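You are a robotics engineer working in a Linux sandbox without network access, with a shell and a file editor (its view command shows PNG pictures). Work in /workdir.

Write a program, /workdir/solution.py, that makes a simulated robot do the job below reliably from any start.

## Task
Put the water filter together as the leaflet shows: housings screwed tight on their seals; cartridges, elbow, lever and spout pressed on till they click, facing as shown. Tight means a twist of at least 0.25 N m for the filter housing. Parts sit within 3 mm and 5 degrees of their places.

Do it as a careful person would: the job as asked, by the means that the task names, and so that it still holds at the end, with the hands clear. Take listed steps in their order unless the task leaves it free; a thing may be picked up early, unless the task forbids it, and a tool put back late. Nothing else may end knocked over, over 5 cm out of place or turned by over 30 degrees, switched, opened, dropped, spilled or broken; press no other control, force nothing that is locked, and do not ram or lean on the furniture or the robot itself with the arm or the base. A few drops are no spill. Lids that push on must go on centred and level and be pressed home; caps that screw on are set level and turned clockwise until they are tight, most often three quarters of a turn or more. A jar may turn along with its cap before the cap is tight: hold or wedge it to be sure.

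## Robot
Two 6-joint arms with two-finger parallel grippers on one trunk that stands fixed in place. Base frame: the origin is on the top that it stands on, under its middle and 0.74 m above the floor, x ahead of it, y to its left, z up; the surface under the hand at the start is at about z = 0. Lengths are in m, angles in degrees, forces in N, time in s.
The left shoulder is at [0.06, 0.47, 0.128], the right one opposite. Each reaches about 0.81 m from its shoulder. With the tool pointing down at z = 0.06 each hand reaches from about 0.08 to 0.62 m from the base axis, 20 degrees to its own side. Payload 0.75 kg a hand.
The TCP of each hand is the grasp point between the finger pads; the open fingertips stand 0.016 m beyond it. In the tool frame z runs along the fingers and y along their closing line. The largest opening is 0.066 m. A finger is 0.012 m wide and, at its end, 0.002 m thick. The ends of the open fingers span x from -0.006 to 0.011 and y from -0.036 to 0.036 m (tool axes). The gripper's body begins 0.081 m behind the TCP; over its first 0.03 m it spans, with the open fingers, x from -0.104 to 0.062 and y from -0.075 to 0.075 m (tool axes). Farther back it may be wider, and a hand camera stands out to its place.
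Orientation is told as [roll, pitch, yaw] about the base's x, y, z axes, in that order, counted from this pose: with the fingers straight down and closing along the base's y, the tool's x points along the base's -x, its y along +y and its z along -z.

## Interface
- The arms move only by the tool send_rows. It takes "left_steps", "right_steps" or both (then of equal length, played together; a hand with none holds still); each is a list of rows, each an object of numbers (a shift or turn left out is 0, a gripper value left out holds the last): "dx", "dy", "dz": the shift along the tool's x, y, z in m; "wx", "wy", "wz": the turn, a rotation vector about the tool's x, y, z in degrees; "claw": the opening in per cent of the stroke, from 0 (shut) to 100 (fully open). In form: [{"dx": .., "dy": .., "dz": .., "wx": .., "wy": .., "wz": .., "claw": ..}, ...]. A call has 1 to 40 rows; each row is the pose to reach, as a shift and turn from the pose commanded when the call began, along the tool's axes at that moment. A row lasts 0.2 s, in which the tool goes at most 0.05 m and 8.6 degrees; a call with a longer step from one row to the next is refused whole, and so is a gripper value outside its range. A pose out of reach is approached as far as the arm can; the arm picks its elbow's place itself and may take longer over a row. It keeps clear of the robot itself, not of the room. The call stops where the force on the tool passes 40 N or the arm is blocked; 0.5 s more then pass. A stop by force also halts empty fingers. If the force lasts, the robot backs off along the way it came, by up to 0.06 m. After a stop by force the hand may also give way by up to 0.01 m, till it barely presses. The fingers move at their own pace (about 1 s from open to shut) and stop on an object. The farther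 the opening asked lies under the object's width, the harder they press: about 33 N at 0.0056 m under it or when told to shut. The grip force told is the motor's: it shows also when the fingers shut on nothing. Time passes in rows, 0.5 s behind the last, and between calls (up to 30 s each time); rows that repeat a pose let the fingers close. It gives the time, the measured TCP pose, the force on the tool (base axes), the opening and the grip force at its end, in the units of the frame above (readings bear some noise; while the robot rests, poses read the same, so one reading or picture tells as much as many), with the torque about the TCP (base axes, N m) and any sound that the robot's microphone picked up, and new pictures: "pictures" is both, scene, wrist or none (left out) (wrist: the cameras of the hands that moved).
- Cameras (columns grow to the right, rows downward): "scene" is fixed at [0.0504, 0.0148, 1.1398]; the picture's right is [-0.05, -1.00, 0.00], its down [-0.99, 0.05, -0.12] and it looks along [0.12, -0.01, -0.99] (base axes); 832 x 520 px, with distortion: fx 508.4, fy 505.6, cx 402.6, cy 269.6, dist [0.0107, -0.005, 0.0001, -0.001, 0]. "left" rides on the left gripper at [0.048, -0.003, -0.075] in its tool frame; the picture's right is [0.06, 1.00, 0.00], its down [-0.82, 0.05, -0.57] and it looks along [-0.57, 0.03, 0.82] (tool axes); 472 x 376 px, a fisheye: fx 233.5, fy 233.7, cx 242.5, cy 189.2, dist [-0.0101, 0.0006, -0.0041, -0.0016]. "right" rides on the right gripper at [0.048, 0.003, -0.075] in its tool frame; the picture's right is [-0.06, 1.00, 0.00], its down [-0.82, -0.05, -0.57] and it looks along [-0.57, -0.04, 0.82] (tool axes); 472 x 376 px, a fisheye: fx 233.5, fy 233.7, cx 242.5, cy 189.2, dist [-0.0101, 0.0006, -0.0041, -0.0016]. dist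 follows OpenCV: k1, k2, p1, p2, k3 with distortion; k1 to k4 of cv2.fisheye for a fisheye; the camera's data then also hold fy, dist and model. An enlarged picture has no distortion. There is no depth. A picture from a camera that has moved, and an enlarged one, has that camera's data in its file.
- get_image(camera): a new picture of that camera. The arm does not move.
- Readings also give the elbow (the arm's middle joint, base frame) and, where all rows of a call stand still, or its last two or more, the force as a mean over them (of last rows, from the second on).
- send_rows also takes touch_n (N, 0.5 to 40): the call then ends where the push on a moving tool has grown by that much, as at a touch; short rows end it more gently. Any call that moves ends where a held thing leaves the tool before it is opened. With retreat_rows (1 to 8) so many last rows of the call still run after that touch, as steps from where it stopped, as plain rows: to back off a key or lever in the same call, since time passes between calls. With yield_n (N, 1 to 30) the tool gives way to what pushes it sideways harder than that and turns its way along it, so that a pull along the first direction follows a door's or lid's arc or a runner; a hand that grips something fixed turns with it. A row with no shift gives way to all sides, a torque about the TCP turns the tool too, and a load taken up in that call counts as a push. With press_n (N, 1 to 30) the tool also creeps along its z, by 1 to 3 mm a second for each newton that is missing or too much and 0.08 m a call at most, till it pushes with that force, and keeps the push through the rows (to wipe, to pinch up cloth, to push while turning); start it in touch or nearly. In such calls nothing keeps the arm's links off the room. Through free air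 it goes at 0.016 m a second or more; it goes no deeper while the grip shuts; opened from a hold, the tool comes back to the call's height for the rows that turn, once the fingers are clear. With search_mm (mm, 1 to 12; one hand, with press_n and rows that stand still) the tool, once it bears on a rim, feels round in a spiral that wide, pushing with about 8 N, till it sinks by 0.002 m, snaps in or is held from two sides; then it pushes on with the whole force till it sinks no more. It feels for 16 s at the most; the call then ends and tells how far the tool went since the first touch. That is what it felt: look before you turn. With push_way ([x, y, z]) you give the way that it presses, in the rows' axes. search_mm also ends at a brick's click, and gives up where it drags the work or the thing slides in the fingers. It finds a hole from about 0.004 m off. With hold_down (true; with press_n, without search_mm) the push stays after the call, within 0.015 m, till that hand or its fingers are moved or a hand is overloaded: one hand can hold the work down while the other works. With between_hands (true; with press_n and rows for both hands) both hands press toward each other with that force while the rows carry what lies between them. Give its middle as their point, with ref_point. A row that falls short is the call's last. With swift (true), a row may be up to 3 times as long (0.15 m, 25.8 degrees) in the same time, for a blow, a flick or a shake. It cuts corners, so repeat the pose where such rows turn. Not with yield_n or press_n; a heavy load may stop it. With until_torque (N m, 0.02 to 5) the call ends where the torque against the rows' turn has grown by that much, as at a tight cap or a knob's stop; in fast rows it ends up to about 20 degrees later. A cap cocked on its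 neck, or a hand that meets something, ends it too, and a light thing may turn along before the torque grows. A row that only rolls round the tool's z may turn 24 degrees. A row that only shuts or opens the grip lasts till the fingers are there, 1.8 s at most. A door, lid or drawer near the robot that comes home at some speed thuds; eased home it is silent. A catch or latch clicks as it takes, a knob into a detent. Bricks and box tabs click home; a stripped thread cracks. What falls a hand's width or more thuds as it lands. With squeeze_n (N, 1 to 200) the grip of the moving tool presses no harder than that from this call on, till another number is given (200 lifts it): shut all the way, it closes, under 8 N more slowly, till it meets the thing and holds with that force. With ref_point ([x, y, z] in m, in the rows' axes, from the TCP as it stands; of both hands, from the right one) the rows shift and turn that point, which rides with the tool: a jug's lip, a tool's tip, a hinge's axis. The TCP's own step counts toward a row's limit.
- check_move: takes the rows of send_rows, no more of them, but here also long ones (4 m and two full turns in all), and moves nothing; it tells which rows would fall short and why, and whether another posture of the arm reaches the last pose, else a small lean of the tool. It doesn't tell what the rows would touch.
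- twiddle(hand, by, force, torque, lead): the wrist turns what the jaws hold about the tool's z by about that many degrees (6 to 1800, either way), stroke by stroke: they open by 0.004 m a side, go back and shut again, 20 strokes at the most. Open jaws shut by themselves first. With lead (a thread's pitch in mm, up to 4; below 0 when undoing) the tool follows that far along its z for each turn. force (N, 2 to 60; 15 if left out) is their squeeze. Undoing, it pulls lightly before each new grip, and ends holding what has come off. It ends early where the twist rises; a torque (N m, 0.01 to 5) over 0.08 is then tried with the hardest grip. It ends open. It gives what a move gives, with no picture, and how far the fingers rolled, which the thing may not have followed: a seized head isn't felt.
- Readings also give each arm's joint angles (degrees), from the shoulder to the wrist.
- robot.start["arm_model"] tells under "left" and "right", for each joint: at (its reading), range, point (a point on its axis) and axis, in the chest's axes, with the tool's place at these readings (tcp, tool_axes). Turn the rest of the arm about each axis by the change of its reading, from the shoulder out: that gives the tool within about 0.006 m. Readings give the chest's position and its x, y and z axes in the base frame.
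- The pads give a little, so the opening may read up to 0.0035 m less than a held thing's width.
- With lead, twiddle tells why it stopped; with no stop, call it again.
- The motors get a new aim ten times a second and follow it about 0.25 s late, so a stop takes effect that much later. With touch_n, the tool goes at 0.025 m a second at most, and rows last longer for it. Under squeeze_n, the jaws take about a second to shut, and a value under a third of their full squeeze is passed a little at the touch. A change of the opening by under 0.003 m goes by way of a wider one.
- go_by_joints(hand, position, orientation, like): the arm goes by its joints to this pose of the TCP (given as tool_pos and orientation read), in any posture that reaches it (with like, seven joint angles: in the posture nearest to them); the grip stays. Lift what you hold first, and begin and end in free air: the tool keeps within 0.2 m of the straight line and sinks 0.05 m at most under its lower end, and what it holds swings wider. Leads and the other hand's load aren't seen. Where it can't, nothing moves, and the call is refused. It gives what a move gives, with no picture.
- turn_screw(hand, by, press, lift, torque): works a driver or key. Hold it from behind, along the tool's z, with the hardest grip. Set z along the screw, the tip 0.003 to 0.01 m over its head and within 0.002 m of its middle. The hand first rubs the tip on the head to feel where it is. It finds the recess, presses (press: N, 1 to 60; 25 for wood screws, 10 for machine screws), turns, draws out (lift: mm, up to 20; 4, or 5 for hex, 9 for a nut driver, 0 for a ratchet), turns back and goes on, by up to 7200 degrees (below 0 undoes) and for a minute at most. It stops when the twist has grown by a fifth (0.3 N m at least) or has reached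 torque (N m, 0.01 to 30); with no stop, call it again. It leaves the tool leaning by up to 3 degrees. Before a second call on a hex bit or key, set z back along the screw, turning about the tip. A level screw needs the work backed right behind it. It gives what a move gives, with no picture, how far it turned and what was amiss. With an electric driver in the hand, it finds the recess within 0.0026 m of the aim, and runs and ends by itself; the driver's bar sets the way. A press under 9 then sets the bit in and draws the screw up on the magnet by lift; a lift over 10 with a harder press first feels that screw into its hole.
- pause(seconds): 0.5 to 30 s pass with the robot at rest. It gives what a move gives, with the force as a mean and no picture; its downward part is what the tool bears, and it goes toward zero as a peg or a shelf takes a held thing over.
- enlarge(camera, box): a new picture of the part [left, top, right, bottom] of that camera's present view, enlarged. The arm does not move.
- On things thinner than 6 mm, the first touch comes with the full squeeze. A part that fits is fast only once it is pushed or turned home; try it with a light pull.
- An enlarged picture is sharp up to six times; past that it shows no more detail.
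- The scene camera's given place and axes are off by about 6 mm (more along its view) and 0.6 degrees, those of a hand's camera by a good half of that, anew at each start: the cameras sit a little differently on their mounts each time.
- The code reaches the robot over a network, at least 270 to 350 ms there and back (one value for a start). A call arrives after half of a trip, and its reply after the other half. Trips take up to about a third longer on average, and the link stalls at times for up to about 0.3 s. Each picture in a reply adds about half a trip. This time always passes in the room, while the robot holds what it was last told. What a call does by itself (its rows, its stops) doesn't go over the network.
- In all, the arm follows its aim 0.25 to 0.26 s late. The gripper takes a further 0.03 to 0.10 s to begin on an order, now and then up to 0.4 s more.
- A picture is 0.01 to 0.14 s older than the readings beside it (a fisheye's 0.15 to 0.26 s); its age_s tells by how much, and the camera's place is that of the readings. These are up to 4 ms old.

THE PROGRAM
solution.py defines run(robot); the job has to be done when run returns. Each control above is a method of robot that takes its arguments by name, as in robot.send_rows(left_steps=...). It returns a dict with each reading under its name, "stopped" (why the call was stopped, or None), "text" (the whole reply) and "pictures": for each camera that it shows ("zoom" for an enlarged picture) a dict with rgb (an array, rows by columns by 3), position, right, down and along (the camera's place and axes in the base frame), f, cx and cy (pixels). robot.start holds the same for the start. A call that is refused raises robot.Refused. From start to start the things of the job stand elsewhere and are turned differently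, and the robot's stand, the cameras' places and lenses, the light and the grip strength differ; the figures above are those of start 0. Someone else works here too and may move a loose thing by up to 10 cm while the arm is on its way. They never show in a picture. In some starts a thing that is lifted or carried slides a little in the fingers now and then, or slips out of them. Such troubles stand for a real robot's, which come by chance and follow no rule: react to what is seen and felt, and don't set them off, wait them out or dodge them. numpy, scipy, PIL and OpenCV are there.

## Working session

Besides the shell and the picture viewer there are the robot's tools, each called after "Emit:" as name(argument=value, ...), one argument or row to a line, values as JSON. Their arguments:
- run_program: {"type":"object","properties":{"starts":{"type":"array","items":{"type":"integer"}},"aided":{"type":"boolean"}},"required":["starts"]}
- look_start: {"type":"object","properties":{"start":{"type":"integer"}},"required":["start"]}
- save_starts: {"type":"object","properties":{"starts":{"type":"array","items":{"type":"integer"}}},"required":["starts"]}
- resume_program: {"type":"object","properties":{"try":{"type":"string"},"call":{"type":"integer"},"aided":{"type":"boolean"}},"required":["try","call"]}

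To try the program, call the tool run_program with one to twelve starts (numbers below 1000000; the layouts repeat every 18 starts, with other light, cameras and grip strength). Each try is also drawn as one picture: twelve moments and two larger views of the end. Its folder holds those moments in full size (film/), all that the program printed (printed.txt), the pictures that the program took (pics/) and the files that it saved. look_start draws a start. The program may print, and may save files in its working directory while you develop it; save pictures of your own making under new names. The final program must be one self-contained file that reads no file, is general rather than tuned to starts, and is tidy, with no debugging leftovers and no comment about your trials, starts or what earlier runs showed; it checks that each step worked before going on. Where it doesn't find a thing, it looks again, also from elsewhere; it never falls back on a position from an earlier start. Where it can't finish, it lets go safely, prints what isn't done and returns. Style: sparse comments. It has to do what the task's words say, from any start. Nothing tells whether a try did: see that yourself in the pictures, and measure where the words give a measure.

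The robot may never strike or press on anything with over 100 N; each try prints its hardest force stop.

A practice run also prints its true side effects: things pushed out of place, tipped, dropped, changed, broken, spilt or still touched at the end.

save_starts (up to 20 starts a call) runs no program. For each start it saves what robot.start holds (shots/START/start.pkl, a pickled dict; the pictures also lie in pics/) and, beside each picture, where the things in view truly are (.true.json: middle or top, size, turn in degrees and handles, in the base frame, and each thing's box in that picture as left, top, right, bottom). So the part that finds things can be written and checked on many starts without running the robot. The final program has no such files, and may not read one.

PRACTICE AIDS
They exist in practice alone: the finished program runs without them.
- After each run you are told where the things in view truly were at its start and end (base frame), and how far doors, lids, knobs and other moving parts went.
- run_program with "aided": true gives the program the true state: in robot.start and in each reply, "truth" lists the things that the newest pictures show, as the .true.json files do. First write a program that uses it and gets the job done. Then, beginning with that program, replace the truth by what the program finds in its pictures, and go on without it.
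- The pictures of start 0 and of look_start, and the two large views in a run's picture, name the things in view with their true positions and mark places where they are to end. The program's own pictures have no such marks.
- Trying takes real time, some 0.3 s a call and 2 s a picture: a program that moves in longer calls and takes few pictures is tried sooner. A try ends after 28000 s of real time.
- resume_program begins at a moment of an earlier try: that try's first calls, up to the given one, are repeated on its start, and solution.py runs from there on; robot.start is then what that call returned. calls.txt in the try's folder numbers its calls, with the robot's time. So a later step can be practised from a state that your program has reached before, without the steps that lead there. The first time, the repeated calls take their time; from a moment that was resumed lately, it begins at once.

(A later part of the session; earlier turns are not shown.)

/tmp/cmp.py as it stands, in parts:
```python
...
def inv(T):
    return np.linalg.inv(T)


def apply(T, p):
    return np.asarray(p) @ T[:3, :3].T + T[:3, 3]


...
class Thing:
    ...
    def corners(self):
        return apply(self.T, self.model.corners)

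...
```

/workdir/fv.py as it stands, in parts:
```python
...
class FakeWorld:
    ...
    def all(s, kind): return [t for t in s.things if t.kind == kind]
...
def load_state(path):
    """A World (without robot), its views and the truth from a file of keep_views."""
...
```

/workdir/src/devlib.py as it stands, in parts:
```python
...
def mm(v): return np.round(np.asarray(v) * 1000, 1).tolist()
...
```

```bash
cd /workdir && cat src/arm.py src/calib.py src/devlib.py src/exp.py src/exp3.py src/exp4.py
```

```text
# ---- Moving an arm

class Trouble(Exception):
    """A step did not go as it should."""


def hand_balls(width):
    """Spheres (x, y, z, radius) that hold the gripper, in the tool's frame."""
    balls = [(x, y, -97, 24) for x in (-11, 11) for y in (-63, -32, 0, 32, 63)] + [(54, 0, -82, 24)]
    balls += [(0, 0, z, 38) for z in (-130, -165, -200)] + [(x, 0, -134, 38) for x in (-50, -82)]
    for s in (-1, 1):
        balls += [(x, s * (500 * width + 16), z, 15) for x in (-11, 4, 20) for z in (-46, -66)]
        for z in (14.5, 11, 6, 0, -8, -18, -29):
            t = (16 - z) / 46
            r = max(1.5, 0.6 + 8.4 * t)
            balls += [(x, s * (500 * width + 0.7 + 10.5 * t), z, r)
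                      for x in np.linspace(-2 - 13.7 * t + 0.7 * r, 8.4 + 9.8 * t - 0.7 * r, 3)]
    return np.array(balls) / 1000


def skin_balls(model, T):
    """Small spheres all over a model."""
    p = np.vstack([s.a + t * (s.b - s.a) for s in model.solids for t in np.linspace(0, 1, 12)])
    p = p[np.unique(np.floor(p / (0.25 * model.radius)), axis=0, return_index=True)[1]]
    return np.c_[apply(T, p), np.full(len(p), 0.002)]


ARM_BALLS = {1: np.array([(0.2 * z, 0, z, 0.05) for z in (0.18, 0.24, 0.3)]),
             2: np.array([(0, 0, z, 0.038) for z in np.arange(0.05, 0.27, 0.045)])}


def clearance(side, q, balls, scene, cap=0.03):
    """The least distance, up to cap, from the arm at each posture to the scene."""
    frames, parts = chain(side, q.reshape(-1, 6)), {**ARM_BALLS, 5: balls}
    centres = np.concatenate([b[:, :3] @ np.swapaxes(frames[k][:, :3, :3], 1, 2) + frames[k][:, None, :3, 3]
                              for k, b in parts.items()], 1)
    radii = np.tile(np.concatenate([b[:, 3] for b in parts.values()]), len(centres))
    free = distances(centres.reshape(-1, 3), scene, radii + cap) - radii
    return free.reshape(centres.shape[:2]).min(1).reshape(q.shape[:-1])


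def between(a, b):
    return np.linspace(a, b, int(np.abs((b - a) * [1, 1, 1, 0.4, 0.5, 0.3]).sum() / 0.035) + 2)


def route(side, start, goal, balls, scene):
    """Joint angles along a short way with room to spare, found on a lazily checked roadmap."""
    rng, ends = np.random.default_rng(0), tool_at(side, np.array([start, goal]))
    least = np.minimum(clearance(side, np.array([start, goal]), balls, scene) - 0.003, 0.006)
    for count in (30, 160):
        mixed = start + rng.uniform(0, 1, (count, 1)) * (goal - start)
        T = pose(p=rng.uniform([-0.15, -0.12, 0], [0.08, 0.12, 0.22], (count, 3))) @ tool_at(side, mixed)
        lifts = [posture_near(side, pose(p=h * (Z + inward * unit(SHOULDER[side] - E[:3, 3]))) @ E, q)
                 for q, E in zip((start, goal), ends) for h in (0.04, 0.09, 0.16) for inward in (0, 0.7)]
        tucked = mixed[::3] * [1, 0, 0, 1, 1, 1] + rng.uniform([0, -0.7, 1, 0, 0, 0], [0, 0, 1.6, 0, 0, 0], mixed[::3].shape)
        nodes = np.vstack([lifts, posture_near(side, T, mixed), tucked])
        nodes = nodes[np.isfinite(strain(nodes))]
        nodes = np.vstack([start, goal, nodes[clearance(side, nodes, balls, scene) > 0.015]])
        cost = np.linalg.norm((nodes[:, None] - nodes) * [1, 1, 1, 0.5, 0.6, 0.4], axis=2) + 0.08
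        checked = np.zeros(cost.shape, bool)
        for _ in range(4 * count):
            total, before = dijkstra(cost, indices=1, return_predecessors=True)
            if total[0] > 100:
                break
            order = [0]
            while order[-1] != 1:
                order.append(before[order[-1]])
            legs = list(zip(order, order[1:]))
            if all(checked[leg] for leg in legs):
                return np.vstack([between(nodes[i], nodes[j]) for i, j in legs])
            for i, j in legs:
                if not checked[i, j]:
                    way = between(nodes[i], nodes[j])
                    free = clearance(side, way, balls, scene)
                    need = min(least[0] if 0 in (i, j) else 1, least[1] if 1 in (i, j) else 1, 0.006)
                    beyond = np.isinf(strain(way))
                    blocked = free.min() < need or beyond.any() and not beyond[[0, -1]].any()
                    cost[i, j] = cost[j, i] = cost[i, j] + 0.5 * np.sum(ramp(free, 0.03, 0) ** 2) + 1000 * blocked
                    checked[i, j] = checked[j, i] = True
    raise Trouble('the %s arm has no free way' % side)


STIFFNESS = np.array([165, 230, 300, 59, 130, 17])


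class Arm:
    """Moves one arm in true coordinates, allowing for its joints' zeros, sag and friction."""

    def __init__(self, world, side):
        self.world, self.side = world, side
        self.held = self.grip = self.row = None
        self.aim, self.loaded = self.reading.q, False

    @property
    def reading(self):
        return self.world.readings[self.side]

    @property
    def q(self):
        return self.reading.q + self.world.calibration.zeros(self.side)

    @property
    def T(self):
        return tool_at(self.side, self.q)

    @property
    def rubbing(self):
        """Where each joint stands within its dead band, from -1 to 1."""
        sag, friction = self.sag_and_friction(self.q)
        return np.clip((self.aim - self.reading.q - sag) / friction, -1, 1)

    @property
    def pinch(self):
        """The pinched point in the held part's frame."""
        return GRASPS[self.held.kind].point[self.row]

    def balls(self):
        hand = hand_balls(self.reading.width)
        return np.vstack([hand, skin_balls(self.held.model, self.grip)]) if self.held else hand

    def body(self):
        frames = chain(self.side, self.q)
        return [(hand_model(round(self.reading.width, 4)), frames[5]), (FOREARM, frames[2]), (UPPER_ARM, frames[1])]

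    def sag_and_friction(self, q):
        reach = np.linalg.norm((chain(self.side, q)[4][..., :3, 3] - SHOULDER[self.side])[..., :2], axis=-1)[..., None]
        return (np.radians([0.02, 0.05, -0.3, 0, 0, 0] + reach * [0, -2.9, 0, 0, 0, 0]),
                np.radians([0.12, 0.52, 0.3, 0.06, 0.17, 0.2] + reach * [0, 1.1, 0, 0, 0, 0]))

    def send(self, rows, **options):
        reply = self.world.call('send_rows', **{self.side + '_steps': rows}, **options)
        if reply['stopped']:
            self.aim, self.loaded = self.reading.q, False
        for arm in self.world.arms.values():
            gone = arm is self and 'left the tool' in str(reply['stopped'])
            if arm.held and (gone or arm.reading.width < GRASPS[arm.held.kind].width[arm.row] - 0.007):
                thing, arm.held = arm.held, None
                if thing.seat is None:
                    self.world.things.remove(thing)
                self.world.spot = arm.T[:3, 3]
                raise Trouble('the %s slipped out of the fingers' % thing.kind)
        if reply['stopped'] and not ('until_torque' in options and 'torque' in reply['stopped']):
            raise Trouble('the %s arm was %s' % (self.side, reply['stopped']))
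        return reply

    def give(self, q, force):
        """How far the joints yield when the tool presses down with a force."""
        return -force * jacobian(self.side, q, tool_at(self.side, q)[:3, 3])[2] / STIFFNESS if force else np.zeros(6)

    def follow(self, path, speed=1.0, push=0.0, **options):
        """Moves through joint angles, pressing down with a force."""
        if np.isnan(path).any():
            raise Trouble('out of the %s arm\'s reach' % self.side)
        sag, friction = self.sag_and_friction(np.vstack([self.q, path]))
        if not self.loaded:
            slack = friction[0] + np.radians(0.3)
            self.aim = self.reading.q + np.clip(self.aim - self.reading.q, sag[0] - slack, sag[0] + slack)
        rubbing, aims = self.rubbing, [self.aim]
        for q, step, droop, drag in zip(path, np.diff(np.vstack([self.q, path]), axis=0), sag[1:], friction[1:]):
            give = self.give(q, push)
            rubbing = np.where(np.abs(step) > 3e-4, np.sign(step), rubbing)
            rubbing = np.where((np.abs(give) > 0.05 * drag) & (np.abs(step) < 0.004), np.sign(give), rubbing)
            aims.append(q - self.world.calibration.zeros(self.side) + droop + drag * rubbing + give)
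        self.loaded = push > 0
        return self.drive(np.vstack([between(a, b) for a, b in zip(aims, aims[1:])]), speed, **options)

    def drive(self, aims, speed, **options):
        T = tool_at(self.side, aims)
        D = inv(T[:-1]) @ T[1:]
        effort = np.max([np.linalg.norm(D[:, :3, 3], axis=1) / 0.035, np.linalg.norm(rotvec(D[:, :3, :3]), axis=1) / 0.125,
                         np.abs(np.diff(aims, axis=0)).max(1) / 0.16], 0) / speed
        done = np.r_[0, np.cumsum(effort + 1e-9)]
        parts = np.linspace(0, done[-1], int(done[-1] / 36) + 2)
        for begin, end in zip(parts, parts[1:]):
            count = int(end - begin + min(3, 2 + end - begin))
            pace = np.minimum(3, np.minimum(np.arange(count) + 1, count - np.arange(count)))
            at = begin + (end - begin) * np.r_[0, np.cumsum(pace), pace.sum()] / pace.sum()
            q = np.stack([np.interp(at, done, joint) for joint in aims.T], 1)
            T, self.aim = tool_at(self.side, q), q[-1]
            rows = [dict(zip(('dx', 'dy', 'dz', 'wx', 'wy', 'wz'), np.r_[D[:3, 3], np.degrees(rotvec(D[:3, :3]))].tolist()))
                    for D in inv(T[0]) @ T[1:]]
            reply = self.send(rows, **options)
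            if reply['stopped']:
                break
        return reply

    def slide(self, T, speed=0.5, push=0.0):
        self.follow(straight(self.side, self.q, T)[1:], speed, push)

    def swing(self, start, pivot, angles, sink=0.0, **options):
        """Turns a tool pose about an upright axis from one angle to another, going down by sink for each degree."""
        path = [self.q]
        for a in np.linspace(*angles, int(abs(angles[1] - angles[0]) / 4) + 2)[1:]:
            path.append(posture_near(self.side, nudged(start, np.r_[0, 0, a * sink, 0, 0, np.radians(a)], pivot), path[-1]))
        return self.follow(np.array(path[1:]), **options)

    def travel(self, q):
        self.follow(route(self.side, self.q, q, self.balls(), self.world.obstacles(self)), 0.7 if self.held else 1.0)

    def trim(self, T, about=None, within=0.0009, tries=4):
        """Corrects the last millimetres with the joints that follow best; tells what is left."""
        about = T[:3, 3] if about is None else about
        weight = np.array([1, 1, 0.5, 0.04, 0.04, 0.04])
        for left in range(tries, -1, -1):
            miss = weight * gap(self.T, T, about)
            if np.linalg.norm(miss) < within or not left:
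                return np.linalg.norm(miss)
            J = weight[:, None] * jacobian(self.side, self.q, about)
            step = -np.linalg.solve(J.T @ J + 1e-5 * np.eye(6), J.T @ miss)
            stiff = np.where(step * self.rubbing < 0, [0.02, 0.25, 0.06, 0.01, 0.015, 0.005], 0.005)
            step = -np.linalg.solve(J.T @ J + np.diag(stiff ** 2), J.T @ miss)
            sag, friction = self.sag_and_friction(self.q)
            step += friction * (np.sign(step) - self.rubbing) * ramp(np.abs(step), 0.2 * friction, 0.6 * friction)
            self.drive(np.array([self.aim, self.aim + 0.85 * step]), 0.5)

    def claw(self, width):
        self.send([{'claw': float(np.clip(100 * width / STROKE, 0, 100))}])


# ---- Calibration

class Reading:
    """What the motors of one arm tell."""

    def __init__(self, side, reply):
        self.side, self.width = side, reply[side + '_gripper_width']
        R = Rotation.from_euler('xyz', reply[side + '_orientation'], degrees=True).as_matrix()
        self.T = pose(R @ DOWN, reply[side + '_tool_pos'])
        q = np.radians(np.delete(reply[side + '_joint angles'], 2)) * ([-1, 1, 1, -1, 1, -1] if side == 'left' else 1)
        J, miss = jacobian(side, q, self.T[:3, 3]), gap(self.T, tool_at(side, q), self.T[:3, 3])
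        weight = np.linalg.inv(spread(0.00005, 0.03))
        self.q = q + np.linalg.solve(J.T @ weight @ J + np.eye(6) / 0.002 ** 2, J.T @ weight @ miss)


class Calibration:
    """A Kalman filter over the joints' zeros, the cameras' mounts and the place of the filter's base."""

    JOINTS = {'left': slice(0, 6), 'right': slice(6, 12)}
    MOUNTS = {'left': slice(12, 18), 'right': slice(18, 24)}
    BASE = slice(24, 27)

    def __init__(self):
        joints, mount = np.radians([1, 0.8, 0.8, 3, 2, 3]), np.r_[[0.003] * 3, np.radians([0.35] * 3)]
        self.x, self.P = np.zeros(27), np.diag(np.r_[joints, joints, mount, mount, 1, 1, 1] ** 2)

    def zeros(self, side):
        return self.x[self.JOINTS[side]]

    def tool(self, reading, x=None):
        return tool_at(reading.side, reading.q + (self.x if x is None else x)[self.JOINTS[reading.side]])

    def camera(self, view, x=None):
        x = self.x if x is None else x
        mounted = inv(view.reading.T) @ view.told
        return self.tool(view.reading, x) @ nudged(mounted, x[self.MOUNTS[view.side]], mounted[:3, 3])

    def base(self, x=None):
        px, py, yaw = (self.x if x is None else x)[self.BASE]
        return pose(spin(2, yaw), (px, py, 0))

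    def put_base(self, T):
        self.x[self.BASE] = T[0, 3], T[1, 3], np.radians(heading(T[:, 0]))
        self.P[self.BASE], self.P[:, self.BASE] = 0, 0
        self.loosen_base(0.03, 6)

    def loosen_base(self, shift, turn):
        self.P[self.BASE, self.BASE] += np.diag([shift, shift, np.radians(turn)]) ** 2

    def expect(self, view, where, model, x):
        """How a thing at where(x) should appear in a view: its pose, and that pose's change with x."""
        seen = [view.T @ inv(self.camera(view, y)) @ where(y) for y in x + np.vstack([0 * x, 1e-5 * np.eye(len(x))])]
        about = apply(seen[0], model.middle)
        return seen[0], np.stack([gap(T, seen[0], about) for T in seen[1:]], 1) * 1e5

    def learn(self, views, where, model, scatter, others=()):
        """Fits a thing that should be at where(x) in views from one place, and learns from a good fit."""
        expected, J = self.expect(views[0], where, model, self.x)
        S = J @ self.P @ J.T + scatter
        fit = Fit(views, model, expected, S, others)
        miss, fit.good = fit.miss, fit.score > 0.6 and fit.count > 40 and fit.surprise < 40
        if fit.good:
            x = self.x + self.P @ J.T @ np.linalg.solve(S, miss)
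            if np.abs(x - self.x).max() > 0.005:
                expected, J = self.expect(views[0], where, model, x)
                S = J @ self.P @ J.T + scatter
                miss = gap(fit.T, expected, apply(expected, model.middle)) + J @ (x - self.x)
            K = self.P @ J.T @ np.linalg.inv(S)
            self.x, self.P = self.x + K @ miss, self.P - K @ (S - fit.doubt) @ K.T
            fit.in_camera = inv(views[0].T) @ fit.T
            for view in views:
                view.T = self.camera(view)
        return fit
import pickle, time, os, sys
KIND = {'water filter foot': 'base', 'filter seal': 'seal', 'inlet elbow': 'elbow', 'flow lever': 'lever', 'sediment cartridge': 'sediment', 'carbon cartridge': 'carbon', 'filter housing': 'housing', 'filter spout': 'spout', 'grey cartridge tray': 'tray', 'grey housing tray': 'tray', 'filter leaflet': 'leaflet'}
def overlay(view, items, scale=1, crop=None, col=(0, 255, 0), others=()):
    im = cv2.resize(view.rgb, None, fx=scale, fy=scale, interpolation=cv2.INTER_CUBIC)
    allp = [np.zeros((0, 2))]
    for k, (model, T) in enumerate(items):
        p, uv, n, a, b = contour(view, model, T, [it for j, it in enumerate(items) if j != k] + list(others))
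        allp.append(uv)
        for u in uv:
            cv2.circle(im, tuple(np.round(((u + 0.5) * scale - 0.5) * 8).astype(int)), 5, col, -1, cv2.LINE_AA, 3)
    if crop is not None:
        uv = np.vstack(allp)
        if len(uv):
            lo = np.maximum(0, (uv.min(0) - crop) * scale).astype(int); hi = ((uv.max(0) + crop) * scale).astype(int)
            im = im[lo[1]:hi[1], lo[0]:hi[0]]
    return im
def true_pose(t, flip=0):
    kind = KIND[t['name']]; c = np.array(t['centre'])
    if kind in ('base', 'tray', 'leaflet'): return pose(rz(t['yaw'] + (0 if kind == 'base' else 0)), [c[0], c[1], 0])
    R = rz(t['yaw'])
    if t['tilt'] > 30: R = R @ rx(-t['tilt'] if flip else t['tilt'])
    return pose(R, c - R @ MODELS[kind].middle)
def mm(v): return np.round(np.asarray(v) * 1000, 1).tolist()
def dg(v): return np.round(np.degrees(v), 1).tolist()
def pg(g): return '%s %s' % (mm(g[:3]), dg(g[3:]))
LIMIT = 3000
class Recorder:
    def __init__(self, robot):
        self.robot, self.start, self.Refused, self.n, self.truth = robot, robot.start, robot.Refused, 0, {}
        self.seen, self.known = [], {}; self.f = open('log.pkl', 'wb'); self.log = open('dev.txt', 'w'); self.keep('start', {}, robot.start)
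    def say(self, *a):
        print('[%d %.0fs]' % (self.n - 1, self.t), *a, file=self.log, flush=True)
    def keep(self, name, args, r):
        d = {k: v for k, v in r.items() if k not in ('pictures', 'arm_model')}; d['pics'] = {}
        self.t = r.get('t', getattr(self, 't', 0))
        for c, p in (r.get('pictures') or {}).items():
            n = 'p%04d_%s.png' % (self.n, c); cv2.imwrite(n, p['rgb'][..., ::-1], [cv2.IMWRITE_PNG_COMPRESSION, 1])
            d['pics'][c] = dict({k: v for k, v in p.items() if k != 'rgb'}, file=n)
        if r.get('pictures') and r.get('truth'):
            self.seen = r['truth']
            for t in self.seen:
                same = [k for k, o in self.known.items() if k[0] == t['name'] and o not in self.seen]
                two = t['name'] in ('filter seal', 'filter housing'); same.sort(key=lambda k: np.linalg.norm(np.subtract(self.known[k]['centre'], t['centre'])))
                have = sum(k[0] == t['name'] for k in self.known)
                if t in self.known.values(): continue
                self.known[same[0] if same and (have > two or np.linalg.norm(np.subtract(self.known[same[0]]['centre'], t['centre'])) < 0.02) else (t['name'], have)] = t
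        d.update(call=name, args=args, cpu=time.process_time()); pickle.dump(d, self.f); self.f.flush(); self.n += 1; self.last = r
        if 'left_wrist_force' in r: self.forces = r
        if name in ('send_rows', 'twiddle', 'go_by_joints'):
            extra = [l for l in r['text'].split('\n') if not l.startswith(('t:', 'left_', 'right_', 'chest', 'left joints', 'right joints', 'truth', 'picture', 'head pan', 'stops so far')) and l.strip()]
            if extra: self.say(name, {k: v for k, v in args.items() if 'steps' not in k}, ' | '.join(extra)[:420])
    def __getattr__(self, name):
        def call(**args):
            if self.t > LIMIT: raise RuntimeError('dev time limit')
            r = getattr(self.robot, name)(**args); self.keep(name, args, r); return r
        return call


def nearest_truth(thing):
    ts = [t for t in REC.known.values() if KIND[t['name']] == thing.kind]
    return min(ts, key=lambda t: np.linalg.norm(thing.middle - t['centre'])) if ts else None
def truth_of(thing):
    t = nearest_truth(thing)
    return 'not seen' if not t else 'est-true %s yaw %.1f/%.0f tilt %.1f/%d' % (mm(thing.middle - t['centre']), heading(thing.T[:, 0]), t['yaw'], angle_between(thing.T[:3, 2], Z), t['tilt'])
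def true_seat(thing):
    t = nearest_truth(thing); b = [t for t in REC.seen if KIND[t['name']] == 'base']
    if not t or not b: return 'not seen'
    return 'TRUE mid %s yaw %.0f tilt %d' % (mm(apply(inv(true_pose(b[0])), t['centre'])), (t['yaw'] - b[0]['yaw'] + 180) % 360 - 180, t['tilt'])
def force_of(arm): return 'F %s T %s' % (np.round(REC.forces[arm.side + '_wrist_force']).astype(int).tolist(), REC.forces[arm.side + '_wrist_torque'])
def note(*a): REC.say(*a)
def snap(tag, view, world, *things):
    cv2.imwrite('o%04d_%s.jpg' % (REC.n, tag), overlay(view, [(t.model, t.T) for t in things], others=[(t.model, t.T) for t in world.things if t not in things])[..., ::-1])

def keep_views(world, views, tag='views', what=None):
    extra = dict(walls=world.walls, spot=world.spot, index=world.things.index(getattr(what, 'held', what)) if what else None, grip=getattr(what, 'grip', None), row=getattr(what, 'row', None), tool=getattr(what, 'T', None), seen=REC.seen, x=world.calibration.x, P=world.calibration.P, readings={s: (r.q, r.width, r.T) for s, r in world.readings.items()}, held={s: a.held and (world.things.index(a.held), a.grip, a.row) for s, a in world.arms.items()}, unsure=[t.unsure for t in world.things])
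    pickle.dump(([(v.rgb, world.gains[v.side], v.side, v.T, v.f, v.fy, v.centre, v.fisheye, v.k, [T for m, T in v.blockers]) for v in views], [(t.kind, t.T, t.seat) for t in world.things], list(REC.known.values()), extra), open('%s%04d.pkl' % (tag, REC.n), 'wb'))
def dev_drop(arm, step): pass
def dev_steps(steps): return steps
main = run
def run(robot):
    global REC
    REC = R = Recorder(robot)
    try:
        main(R)
    except Exception:
        import traceback; R.say(traceback.format_exc()); print(traceback.format_exc()[-500:])
    R.say('END cpu', time.process_time())
DROP = {'pending': False, 'done': set(), 'rng': None}
def dev_drop(arm, step):
    if DROP['rng'] is None: DROP['rng'] = np.random.default_rng(int(abs(REC.start['left_tool_pos'][0]) * 1e4))
    if step.name not in DROP['done']:
        DROP['done'].add(step.name); DROP['pending'] = step.name not in ('second seal', 'second housing')
_send = Arm.send
def _s(self, rows, **options):
    if DROP['pending'] and self.held and len(rows) > 3:
        DROP['pending'] = False; k = int(DROP['rng'].uniform(0.15, 0.9) * len(rows))
        rows = [dict(r, claw=100.0) if i >= k else r for i, r in enumerate(rows[:k + 5])]
        note('DEVDROP', self.held.kind, k)
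        self.world.call('send_rows', **{self.side + '_steps': rows}); self.aim = self.reading.q
        return _send(self, [{'claw': 0.0}])
    return _send(self, rows, **options)
Arm.send = _s
_do = Job.do
def _d(self, step):
    try: _do(self, step)
    except Trouble as t: note('FAILED', step.name); self.clear()
Job.do = _d
Job.screw_on = lambda self, step, arm, goal: arm and (arm.slide(raised(goal, 0.006) @ inv(arm.grip), 0.12, 2), self.release(arm), self.check(arm, step))
ATTEMPTS = 4
def dev_steps(steps): return [steps[2], steps[6], steps[7]]
_do = Job.do
def _d(self, step):
    try: _do(self, step)
    except Trouble as t: note('FAILED', step.name); self.clear()
Job.do = _d
Job.screw_on = lambda self, step, arm, goal: arm and (arm.slide(raised(goal, 0.006) @ inv(arm.grip), 0.12, 2), self.release(arm), self.check(arm, step))
ATTEMPTS, LIMIT = 2, 850
```

```bash
cd /workdir && cat src/kin.py src/cam.py src/fit.py; cat dev.py fv.py show.sh sub.py
```

```text
"""Puts the water filter together: seals, elbow, lever, cartridges, housings and spout."""
import re
from functools import lru_cache

import cv2
import numpy as np
from scipy.linalg import block_diag
from scipy.sparse.csgraph import dijkstra
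from scipy.spatial import ConvexHull
from scipy.spatial.transform import Rotation

X, Y, Z = np.eye(3)


# ---- Geometry

def unit(v):
    return v / (np.linalg.norm(v, axis=-1, keepdims=True) + 1e-12)


def ramp(x, lo, hi):
    return np.clip((x - lo) / (hi - lo), 0, 1)


def rot(v):
    return Rotation.from_rotvec(v).as_matrix()


def rotvec(R):
    return Rotation.from_matrix(R).as_rotvec()


def spin(axis, angle):
    i, j = (axis + 1) % 3, (axis + 2) % 3
    R = np.zeros(np.shape(angle) + (3, 3))
    R[..., axis, axis] = 1
    R[..., i, i] = R[..., j, j] = np.cos(angle)
    R[..., j, i], R[..., i, j] = np.sin(angle), -np.sin(angle)
    return R


def rx(degrees):
    return spin(0, np.radians(degrees))


def ry(degrees):
    return spin(1, np.radians(degrees))


def rz(degrees):
    return spin(2, np.radians(degrees))


def pose(R=np.eye(3), p=(0, 0, 0)):
    T = np.zeros(np.broadcast_shapes(np.shape(R)[:-2], np.shape(p)[:-1]) + (4, 4))
    T[..., :3, :3], T[..., :3, 3], T[..., 3, 3] = R, p, 1
    return T


def inv(T):
    return np.linalg.inv(T)


def apply(T, p):
    return np.asarray(p) @ T[:3, :3].T + T[:3, 3]


def raised(T, height):
    return pose(p=np.multiply.outer(height, Z)) @ T


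def backed(T, distance):
    return T @ pose(p=np.multiply.outer(distance, -Z))


def nudged(T, x, about):
    R = rot(x[3:])
    return pose(R @ T[:3, :3], about + x[:3] + R @ (T[:3, 3] - about))


def gap(T, start, about):
    """The shift of a point, and the turn about it, that lead from start to T."""
    return np.r_[apply(T @ inv(start), about) - about, rotvec(T[:3, :3] @ start[:3, :3].T)]


def heading(v):
    return np.degrees(np.arctan2(v[1], v[0]))


def angle_between(a, b):
    return np.degrees(np.arccos(np.clip(np.sum(unit(a) * unit(b), -1), -1, 1)))


def spread(shift, turn, R=np.eye(3), arm=np.zeros(3)):
    """Covariance of a pose from its deviations (m, degrees) along the axes R, at the end of an arm from the pivot."""
    A = np.kron(np.eye(2), R) * np.r_[np.broadcast_to(shift, 3), np.radians(np.broadcast_to(turn, 3))]
    A[:3] += np.cross(A[3:].T, arm).T
    return A @ A.T


# ---- Arm kinematics

SHOULDER = {'left': np.array([0.06, 0.47, 0.128]), 'right': np.array([0.06, -0.47, 0.128])}
LINKS = ((2, (0, 0, 0)), (1, (0.06, 0, 0.3)), (1, (0, 0, 0.3)), (2, (0, 0, 0)), (1, (0, 0, 0.2)), (2, (0, 0, 0)))
LIMITS = np.array([[-130, -95, 26, -162, -80, -166], [130, 63, 165, 162, 118, 166]])
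DOWN = np.diag([-1.0, 1, -1])
STROKE = 0.066


def chain(side, q):
    """The frames of the six joints; the last one is the tool's."""
    R, p, frames = np.eye(3), SHOULDER[side], []
    for k, (axis, link) in enumerate(LINKS):
        R = R @ spin(axis, q[..., k])
        frames.append(pose(R, p))
        p = p + R @ link
    return frames


def tool_at(side, q):
    return chain(side, q)[-1]


def jacobian(side, q, about):
    frames = np.array(chain(side, q))
    axes = np.array([F[:3, axis] for F, (axis, _) in zip(frames, LINKS)])
    return np.c_[np.cross(axes, about - frames[:, :3, 3]), axes].T


def postures(side, T):
    """Joint angles for tool poses, with the wrist bent down and bent up; NaN out of reach."""
    w = T[..., :3, 3] - 0.2 * T[..., :3, 2] - SHOULDER[side]
    r, upper, kink = np.hypot(w[..., 0], w[..., 1]), np.hypot(0.06, 0.3), np.arctan2(0.06, 0.3)
    cos = (r * r + w[..., 2] ** 2 - upper ** 2 - 0.09) / (0.6 * upper)
    bend = np.arccos(np.where(np.abs(cos) < 1, cos, np.nan))
    waist = np.arctan2(w[..., 1], w[..., 0])
    shoulder = np.arctan2(r, w[..., 2]) - np.arctan2(0.3 * np.sin(bend), upper + 0.3 * np.cos(bend)) - kink
    W = np.swapaxes(spin(2, waist) @ spin(1, shoulder + bend + kink), -1, -2) @ T[..., :3, :3]
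    return np.stack([np.stack([waist, shoulder, bend + kink, np.arctan2(s * W[..., 1, 2], s * W[..., 0, 2]),
                               s * np.arccos(np.clip(W[..., 2, 2], -1, 1)),
                               np.arctan2(s * W[..., 2, 1], -s * W[..., 2, 0])], -1) for s in (1, -1)])


def posture_near(side, T, like):
    q = like + (postures(side, T) - like + np.pi) % (2 * np.pi) - np.pi
    far = np.abs(q - like).sum(-1)
    return np.where((far[1] < far[0])[..., None], q[1], q[0])


def strain(q):
    """A cost that grows toward the joints' limits and is infinite beyond them."""
    d = np.degrees(q)
    room = np.minimum(d - LIMITS[0], LIMITS[1] - d)
    room[..., 4] = np.minimum(room[..., 4], np.maximum(98 - d[..., 4], 120 - np.abs(d[..., 5])))
    return np.where(room.min(-1) > 0, np.sum(ramp(room, 22, 0) ** 2, -1), np.inf)


def straight(side, q, T, about=None):
    """Joint angles along the straight way from q to the tool pose T."""
    start = tool_at(side, q)
    about = start[:3, 3] if about is None else about
    way, path = gap(T, start, about), [q]
    steps = int(max(np.linalg.norm(way[:3]) / 0.008, np.linalg.norm(way[3:]) / 0.06)) + 1
    for k in range(1, steps + 1):
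        path.append(posture_near(side, nudged(start, way * k / steps, about), path[-1]))


# ---- Cameras

class View:
    """A picture in balanced colours, with the pose of its camera."""

    def __init__(self, picture, gain, reading, scale=1.0):
        self.rgb, self.side, self.reading = picture['rgb'], reading.side, reading
        if scale < 1:
            self.rgb = cv2.resize(self.rgb, None, fx=scale, fy=scale, interpolation=cv2.INTER_AREA)
        self.image = self.rgb.astype(np.float32) * np.float32(gain)
        self.f, self.fy = scale * picture['f'], scale * picture.get('fy', picture['f'])
        self.centre = scale * (np.array([picture['cx'], picture['cy']]) + 0.5) - 0.5
        self.fisheye, self.k = picture.get('model') == 'fisheye', picture.get('dist')
        U, _, V = np.linalg.svd(np.c_[picture['right'], picture['down'], picture['along']])
        self.T = self.told = pose(U @ V, picture['position'])
        self.blockers = []

    def project(self, p):
        c, k = (np.asarray(p) - self.T[:3, 3]) @ self.T[:3, :3], self.k
        if self.fisheye:
            r = np.hypot(c[..., 0], c[..., 1]) + 1e-12
            a = np.minimum(np.arctan2(r, c[..., 2]), 1.45)
            s = a * (1 + a ** 2 * (k[0] + a ** 2 * (k[1] + a ** 2 * (k[2] + a ** 2 * k[3])))) / r
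        else:
            s = 1 / np.maximum(c[..., 2], 1e-4)
        return c[..., :2] * s[..., None] * [self.f, self.fy] + self.centre

    def slopes(self, p):
        """How the pixels of points change with their x, y and z."""
        return np.stack([self.project(p + d) - self.project(p) for d in 1e-5 * np.eye(3)], -1) * 1e5

    def shows(self, uv, margin=3):
        h, w = self.rgb.shape[:2]
        inside = np.all((uv > margin) & (uv < np.array([w, h]) - 1 - margin), -1)
        return inside & (np.linalg.norm(uv - self.centre, axis=-1) < 1.02 * self.f) if self.fisheye else inside


# ---- Fitting models to pictures

def tones(rgb):
    """Log brightness and two log colour ratios of balanced colours."""
    l = np.log(rgb + 10.0)
    return (l[..., 0] + l[..., 1] + l[..., 2]) / 3, l[..., 0] - l[..., 1], l[..., 2] - l[..., 1]


def looks(colour, rgb):
    """How well balanced colours fit a material, 0 to 1."""
    y, a, b = tones(rgb)
    if colour == 'blue':
        return ramp(b - a, 0.25, 0.65)
    if colour == 'glossy':
        return ramp(b, 0.02, 0.16)
    if colour == 'red':
        return ramp(a + 0.5 * b, 0.35, 0.7) * ramp(a, 0.3, 0.6)
    if colour == 'wood':
        return ramp(a - b, 0.28, 0.42) * ramp(a + 0.5 * b, 0.4, 0.25) * ramp(b, -0.08, -0.18)
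    if colour == 'brass':
        return ramp(b, -0.3, -0.6)
    plain = ramp(np.abs(a - b), 0.42, 0.24)
    if colour in ('white', 'ivory'):
        return plain * ramp(y, 4.1, 4.7)
    if colour == 'black':
        return np.maximum(plain, ramp(y, 3.85, 3.6) * ramp(np.abs(a - b), 0.6, 0.45)) * ramp(y, 4.45, 4.1)
    if colour == 'grey':
        return plain * ramp(y, 3.7, 4.2)
    return np.ones_like(y)


def akin(a, b):
    return np.any([np.isin(a, kin) & np.isin(b, kin) for kin in (('white', 'ivory'), ('blue', 'glossy'))], 0) | (a == b)


def balance(rgb, before=None):
    """Gains that bring the table's wood to a standard colour."""
    pixels = rgb[::3, ::3].reshape(-1, 3).astype(float)
    y, a, b = tones(pixels)
    wood = pixels[(a - b > 0.5) & (a + 0.5 * b < 0.3) & (b < -0.2) & (b > -0.7) & (y > 3.9)]
    if len(wood) < 0.04 * len(pixels):
        return np.array([0.95, 1.03, 1.13]) if before is None else before
    return np.array([128, 97, 70]) / np.median(wood, 0)


def silhouette(model, T, eye, f, others=()):
    """A model's visible outline: points, tangents, outward directions, and the colours on both sides."""
    e, found = apply(inv(T), eye), []
    for n, s in enumerate(model.solids):
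        if s.colour:
            p, along, out = s.outline(e, max(0.0008, 3 * max(np.linalg.norm(s.middle - e), s.radius) / f))
            found.append((apply(T, p), along @ T[:3, :3].T, out @ T[:3, :3].T, np.full(len(p), n)))
    p, along, out, own = map(np.concatenate, zip(*found))
    far = np.linalg.norm(p - eye, axis=1)
    side = out * np.maximum(0.0003, 1.2 * far / f)[:, None]
    depth, colour, first = (x.reshape(2, -1) for x in cast([(model, T), *others], eye, unit(np.vstack([p - side, p + side]) - eye)))
    keep = (first[0] == own) & (depth[1] > far + np.where(colour[0] == colour[1], 0.005, -0.002))
    colour[colour == 'white top'] = 'white'
    return p[keep], along[keep], out[keep], *colour[:, keep]


def contour(view, model, T, others=()):
    """The outline in a view: points, their pixels and normals, and the colours on both sides."""
    p, along, out, inner, outer = silhouette(model, T, view.T[:3, 3], view.f, [*others, *view.blockers])
    uv = view.project(p)
    normal = unit(view.project(p + along * 1e-4) - uv)[:, ::-1] * [-1, 1]
    normal *= np.sign(np.sum(normal * (view.project(p + out * 1e-4) - uv), 1))[:, None]
    keep = view.shows(uv)
    return p[keep], uv[keep], normal[keep], inner[keep], outer[keep]


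def edges(view, uv, normal, inner, outer, reach):
    """The four likeliest places of each outline point along its normal, with their merits."""
    s = np.arange(-reach - 3, reach + 13)
    at = (uv[:, None] + normal[:, None] * s[:, None]).astype(np.float32)
    side = (normal[:, None, ::-1] * [0.8, -0.8]).astype(np.float32)
    line = sum(cv2.remap(view.image, at + d, None, cv2.INTER_LINEAR, borderMode=cv2.BORDER_REPLICATE) for d in (side, -side)) / 2
    within, beyond = (line[:, :-4] + line[:, 1:-3]) / 2, (line[:, 3:-1] + line[:, 4:]) / 2
    dy, da, db = (q - p for p, q in zip(tones(within), tones(beyond)))
    contrast = dy ** 2 + 2 * da ** 2 + 2 * db ** 2
    merit = contrast / (contrast + np.array([{'chrome': 0.07, 'ivory': 0.11}.get(c, 0.2) for c in inner])[:, None] ** 2)
    for c in set(inner):
        i = inner == c
        like, alone = looks(c, line[i]), ~akin(inner[i], outer[i])[:, None]
        merit[i] *= 0.03 + np.maximum(like[:, :-4], like[:, 1:-3])
        if c == 'glossy':
            like = np.where(np.isin(outer[i], ('grey', 'white'))[:, None], looks('blue', line[i]), like)
        if c in ('blue', 'glossy', 'red', 'black'):
            merit[i] *= 1 - 0.9 * like[:, 4:] * alone
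        elif c == 'white':
            merit[i] *= 1 - 0.8 * like[:, 4:] * ramp(dy[i], -0.2, 0)
        elif c == 'chrome':
            merit[i] *= 0.05 + 1 / (1 + sum(np.roll(contrast[i], -k, 1) for k in range(4, 10)) / 0.04)
    i = (outer == 'white') & (inner != 'white')
    merit[i] *= 0.1 + looks('white', line[i, 4:])
    slope = np.linalg.norm(line[:, 3:-1] - line[:, 1:-3], axis=2)
    a, b, c = slope[:, :-2], slope[:, 1:-1], slope[:, 2:]
    merit = merit[:, 1:-1] * ((b >= a) & (b > c) & (s[3:-3] <= reach)) * view.shows(at[:, 3:-3])
    place = s[3:-3] + 0.5 * (a - c) / np.minimum(a - 2 * b + c, -1e-6)
    best = np.argsort(-merit, 1)[:, :4]
    return np.take_along_axis(place * (merit > 0), best, 1), np.take_along_axis(merit, best, 1)


def settle(J, crease, place, merit, prior, pull, reach, swell):
    """Robust solution of the linearised edge fit, narrowing from reach to a pixel; the outline may swell a little."""
    x, scale = np.zeros(7), np.linalg.norm(J[:, :3], axis=1)
    blur, J = np.hypot(0.45, np.where(crease, 0.0012, 0.00025) * scale), np.c_[J, scale * ~crease]
    prior, pull = block_diag(prior, swell ** -2), np.r_[pull, 0]
    for width in np.geomspace(reach / 2, max(0.6, reach / 8), 9):
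        miss = place - (J @ x)[:, None]
        w = merit * np.exp(-0.5 * (miss / np.maximum(width, 1.3 * blur)[:, None]) ** 2)
        w *= (min(1.0, 40 / len(J)) / np.maximum(blur, width / 3) ** 2 / (w.sum(1) + 0.12))[:, None]
        H = (J * w.sum(1)[:, None]).T @ J
        x = np.linalg.solve(H + prior, J.T @ (w * place).sum(1) + pull)
    miss = (place - (J @ x)[:, None]) / (2.2 * blur[:, None])
    H = H[:6, :6] - np.outer(H[6, :6], H[6, :6]) / (H + prior)[6, 6]
    global SWELL; SWELL = x[6]  #dev
    return x[:6], H, np.minimum(1, 1.5 * merit * np.exp(-0.5 * miss ** 2)).max(1)


class Fit:
    """A model's pose refined on the edges in some views; doubt is the covariance of the expected pose."""

    def __init__(self, views, model, expected, doubt, others=(), start=None):
        T, prior, info, reach = expected if start is None else start, np.linalg.inv(doubt), 0, None
        for passes in range(6):
            about, found = apply(T, model.middle), []
            for view in views:
                p, uv, normal, inner, outer = contour(view, model, T, others)
                if len(p) > 3:
                    G = np.einsum('ni,nij->nj', normal, view.slopes(p))
                    found.append((np.c_[G, np.cross(p - about, G)], view, uv, normal, inner, outer))
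            if not found:
                self.score, self.count = 0.0, 0
                break
            J = np.vstack([row[0] for row in found])
            reach = (reach + 1) // 2 if reach else int(np.clip(2.5 * np.sqrt(np.sum(J @ doubt * J, 1).max()), 6, 40))
            rows = [(row[4] == row[5], *edges(*row[1:], max(reach, 4))) for row in found]
            x, info, support = settle(J, *map(np.concatenate, zip(*rows)), prior, prior @ gap(expected, T, about),
                                      max(reach, 4), 0.0004 if model.solids[0].colour == 'chrome' else 0.0001)
            weight = np.concatenate([np.where(akin(*row[4:]), 0.15, 1) for row in found])
            T, self.score, self.count = nudged(T, x, about), np.average(support, weights=weight), weight.sum()
            if reach <= 5 and passes:
                break
        self.T, self.doubt = T, np.linalg.inv(prior + info)
        self.miss = gap(T, expected, apply(expected, model.middle))
        self.surprise = self.miss @ prior @ self.miss
import json, pickle, glob, sys, os, time
ALL = 'kin cam solid parts fit calib arm grasp world plan find job'
for f in os.environ.get('MODS', ALL).split():
    if os.path.exists(f'/workdir/src/{f}.py'): exec(compile(open(f'/workdir/src/{f}.py').read(), f'/workdir/src/{f}.py', 'exec'))
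exec(open('/workdir/src/devlib.py').read())
def shot(i): return pickle.load(open(f'/workdir/shots/{i}/start.pkl', 'rb'))
def truth(i):
    th = {}
    for c in ['scene', 'left', 'right']:
        for t in json.load(open(f'/workdir/shots/{i}/pics/000_{c}.true.json'))['things']:
            th[(t['name'], tuple(t['centre']))] = t
    return list(th.values())
def load_log(d):
    out = []
    with open(f'/workdir/runs/{d}/log.pkl', 'rb') as f:
        while True:
            try: out.append(pickle.load(f))
            except Exception: return out
def load_pic(d, p):
    return dict(p, rgb=cv2.imread(f'/workdir/runs/{d}/' + p['file'])[..., ::-1].copy())
def grid(ims, n, size=None):
    if size: ims = [fitto(i, *size) for i in ims]
    H = max(i.shape[0] for i in ims); W = max(i.shape[1] for i in ims)
    ims = [np.pad(i, ((0, H - i.shape[0]), (0, W - i.shape[1]), (0, 0))) for i in ims]
    while len(ims) % n: ims.append(np.zeros_like(ims[0]))
    return np.vstack([np.hstack(ims[k:k + n]) for k in range(0, len(ims), n)])
def save(im, n='a'): cv2.imwrite(f'/workdir/tmp/{n}.png', np.ascontiguousarray(im[..., ::-1]))
np.set_printoptions(precision=4, suppress=True, linewidth=170)
def fitto(im, w, h):
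    s = min(w / im.shape[1], h / im.shape[0])
    return cv2.resize(im, None, fx=s, fy=s, interpolation=cv2.INTER_AREA if s < 1 else cv2.INTER_CUBIC)
# offline helpers for the survey views
from dev import *
def note(*a):
    if VERBOSE: print(*a)
VERBOSE = True; EXTRA = {}
def snap(*a): pass
def keep_views(*a): pass
def load_views(path):
    raw, things, truth, *more = pickle.load(open(path, 'rb')); EXTRA.clear(); EXTRA.update(*more)
    views = []
    for rgb, gain, side, T, f, fy, centre, fisheye, k, bl in raw:
        v = View.__new__(View)
        v.rgb, v.side, v.T, v.f, v.fy, v.centre, v.fisheye, v.k = rgb, side, T, f, fy, centre, fisheye, k
        g = gain if len(bl) == 6 and not any(r[7] for r in raw) else balance(rgb, gain) if fisheye else g
        v.image = rgb.astype(np.float32) * np.float32(g)
        ms = [hand_model(0.066)], [hand_model(0.066), FOREARM, UPPER_ARM]
        ms = ms[1] * 2 if len(bl) == 6 else ms[0] + ms[1] if side == 'left' else ms[1] + ms[0]
        v.blockers = list(zip(ms, bl)); views.append(v)
    return views, things, truth
class FakeWorld:
    def __init__(s, things):
        s.things = []; s.refuted = []; s.walls = (0.56, 0.58); s.arms = {}
        for kind, T, seat in things:
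            t = Thing(kind, T); t.seat = seat; s.things.append(t)
    def all(s, kind): return [t for t in s.things if t.kind == kind]
    def scenery(s, *without): return [(t.model, t.T) for t in s.things if t not in without]
def truth_of(thing):
    ts = [t for t in TRUTH if KIND[t['name']] == thing.kind]
    if not ts: return 'not seen'
    t = min(ts, key=lambda t: np.linalg.norm(thing.middle - t['centre']))
    return 'est-true %s yaw %.1f/%.0f tilt %.1f/%d' % (mm(thing.middle - t['centre']), heading(thing.T[:, 0]), t['yaw'], angle_between(thing.T[:3, 2], Z), t['tilt'])
class Stub:
    class Refused(Exception): pass
def log_views(run, upto=10**6):
    log = load_log(run); r = Stub(); r.start = log[0]; w = World(r); out = []; truth = {}
    for n, d in enumerate(log[:upto + 1]):
        for side in SHOULDER:
            if side + '_tool_pos' in d: w.readings[side] = Reading(side, d)
        if n and d['pics']:
            (c, p), = d['pics'].items(); p = load_pic(run, p); side = d['args']['camera']
            if c != 'zoom': w.gains[side] = balance(p['rgb'], w.gains.get(side))
            out.append(w.view(p, side))
        if d['pics']:
            for t in d.get('truth') or []: truth[t['name'], tuple(t['centre'])] = t
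    return w, out, list(truth.values())
class FakeReading:
    def __init__(s, side, q, width, T): s.side, s.q, s.width, s.T = side, q, width, T
_START = pickle.load(open('/workdir/shots/0/start.pkl', 'rb'))
def load_state(path):
    """A World (without robot), its views and the truth from a file of keep_views."""
    views, things, truth = load_views(path); e = dict(EXTRA)
    r = Stub(); r.start = _START; w = World(r)
    w.calibration.x, w.calibration.P, w.walls, w.spot = e['x'], e['P'], e['walls'], e['spot']
    for (kind, T, seat), u in zip(things, e['unsure']):
        t = Thing(kind, T); t.seat, t.unsure = seat, u; w.things.append(t)
    for side, v in e['readings'].items():
        w.readings[side] = FakeReading(side, *v)
        if e['held'][side]:
            a = w.arms[side]; i, a.grip, a.row = e['held'][side]; a.held = w.things[i]
    w.enclose(0); w.begun = True; TRUTH[:] = truth
    return w, views, e
TRUTH = []
import dev as _dev
_dev.note, _dev.snap, _dev.keep_views, _dev.truth_of = note, snap, keep_views, truth_of
#!/bin/bash
grep -v 'send_rows {} head pan, tilt: \[[-0-9., ]*\]$' /workdir/runs/$1/dev.txt | sed 's/head pan, tilt: \[[-0-9., ]*\] | //; s/head pan, tilt: \[[-0-9., ]*\]//; s/, '"'push_way'"': \[[^]]*\]//; s/np\.float64//g; s/np\.//g; s/, /,/g'
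def sub(f,a,b,n=1):
    f=f if '/' in f else f'/workdir/src/{f}.py'
    s=open(f).read(); assert s.count(a)>=1,(f,a); assert n is None or s.count(a)==n,(f,a,s.count(a)); open(f,'w').write(s.replace(a,b))
```

```bash
cd /workdir && OMP_NUM_THREADS=1 python t26.py 2>&1 | cut -c1-200 | head -70; cat > t27.py <<'E'
import fv, dev
from fv import *
for r in (1, 2, 9, 17):
    w, _, e = load_state(sorted(glob.glob(f'runs/021_start{r}/state*'))[0])
    th, = w.all('elbow')
    tr = min(w.all('tray'), key=lambda t: np.linalg.norm(t.middle - th.middle))
    A = inv(tr.T) @ th.T
    print(r, 'in tray frame: stem tip', mm(apply(A, [0, 0, 0])), 'corner', mm(apply(A, [0, 0, .032])), 'collet', mm(apply(A, [-.026, 0, .032])), 'low', mm(th.corners[:, 2].min()))
E
OMP_NUM_THREADS=1 python t27.py
```

```text
1 [[0.553, 0.83, 0.072], [0.175, -0.2, 0.964], [0.815, -0.52, -0.256], [0.473, 0.398, 0.017]]
left []
right []
   row 0 w 0.034 lean 16 ytilt -0.07 tips -3.3 rest 11.4 part 10.5 ['left']
   row 2 w 0.034 lean 4 ytilt -0.07 tips -3.1 rest 11.2 part 10.5 ['left']
   row 4 w 0.034 lean 15 ytilt -0.07 tips -3.0 rest 6.1 part 10.5 ['left']
   row 43 w 0.034 lean 4 ytilt 0.07 tips -3.5 rest 10.3 part 10.5 ['left']
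   row 45 w 0.034 lean 16 ytilt 0.07 tips -2.9 rest 11.4 part 10.5 ['left']
2 [[0.787, 0.297, -0.54], [0.505, 0.192, 0.842], [0.354, -0.935, 0.001], [0.492, 0.449, 0.008]]
left []
right []
9 [[0.435, 0.768, -0.471], [0.238, 0.407, 0.882], [0.869, -0.495, -0.006], [0.261, 0.215, 0.011]]
left []
right []
   row 0 w 0.034 lean 40 ytilt 0.47 tips -3.5 rest 2.2 part 10.5 ['left']
   row 2 w 0.034 lean 31 ytilt 0.47 tips -3.1 rest 5.6 part 10.5 ['left']
   row 4 w 0.034 lean 28 ytilt 0.47 tips -3.3 rest 8.0 part 10.5 ['left']
   row 6 w 0.034 lean 30 ytilt 0.47 tips -3.3 rest 6.5 part 10.5 ['left']
   row 8 w 0.034 lean 34 ytilt 0.47 tips -3.5 rest 4.6 part 10.5 ['left']
   row 10 w 0.034 lean 40 ytilt 0.47 tips -4.0 rest 2.2 part 10.5 []
   row 12 w 0.034 lean 46 ytilt 0.47 tips -4.4 rest 0.1 part 10.5 []
   row 14 w 0.034 lean 52 ytilt 0.47 tips -4.6 rest -2.0 part 10.5 []
   row 33 w 0.034 lean 46 ytilt -0.47 tips -4.3 rest -0.3 part 10.5 ['left']
   row 35 w 0.034 lean 40 ytilt -0.47 tips -3.6 rest 2.0 part 10.5 ['left']
   row 37 w 0.034 lean 34 ytilt -0.47 tips -3.1 rest 4.4 part 10.5 ['left']
   row 39 w 0.034 lean 30 ytilt -0.47 tips -3.2 rest 6.4 part 10.5 ['left']
   row 41 w 0.034 lean 28 ytilt -0.47 tips -3.3 rest 8.0 part 10.5 ['left']
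   row 43 w 0.034 lean 31 ytilt -0.47 tips -3.4 rest 5.8 part 10.5 ['left']
   row 45 w 0.034 lean 40 ytilt -0.47 tips -4.0 rest 2.4 part 10.5 ['left']
17 [[0.243, -0.966, 0.091], [-0.281, 0.019, 0.959], [-0.928, -0.259, -0.267], [0.162, 0.285, 0.016]]
left []
right []
   row 0 w 0.034 lean 15 ytilt -0.09 tips -0.9 rest 12.4 part 10.5 ['left']
   row 2 w 0.034 lean 5 ytilt -0.09 tips -0.1 rest 16.6 part 10.5 ['left']
   row 4 w 0.034 lean 16 ytilt -0.09 tips -1.3 rest 15.7 part 10.5 ['left']
   row 6 w 0.034 lean 26 ytilt -0.09 tips -2.0 rest 13.2 part 10.5 ['left']
   row 8 w 0.034 lean 36 ytilt -0.09 tips -2.6 rest 10.3 part 10.5 ['left']
   row 10 w 0.034 lean 46 ytilt -0.09 tips -3.0 rest 7.1 part 10.5 ['left']
   row 35 w 0.034 lean 46 ytilt 0.09 tips -2.1 rest 6.6 part 10.5 ['left']
   row 37 w 0.034 lean 36 ytilt 0.09 tips -1.8 rest 10.0 part 10.5 ['left']
   row 39 w 0.034 lean 26 ytilt 0.09 tips -1.5 rest 13.0 part 10.5 ['left']
   row 41 w 0.034 lean 16 ytilt 0.09 tips -1.0 rest 15.5 part 10.5 ['left']
   row 43 w 0.034 lean 5 ytilt 0.09 tips -0.1 rest 16.8 part 10.5 ['left']
   row 45 w 0.034 lean 15 ytilt 0.09 tips -1.3 rest 12.7 part 10.5 ['left']
1 in tray frame: stem tip [128.0, -26.3, 17.4] corner [154.2, -42.7, 9.3] collet [140.0, -64.4, 7.4] low -0.1
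2 in tray frame: stem tip [64.1, -136.6, 8.3] corner [35.1, -150.0, 8.3] collet [25.9, -130.1, 22.4] low 0.2
9 in tray frame: stem tip [-21.3, -105.2, 11.4] corner [4.5, -124.0, 11.2] collet [-8.9, -142.6, 23.5] low 3.1
17 in tray frame: stem tip [-127.4, 13.8, 15.9] corner [-157.1, 5.6, 7.4] collet [-163.3, 30.8, 5.0] low -2.1
```

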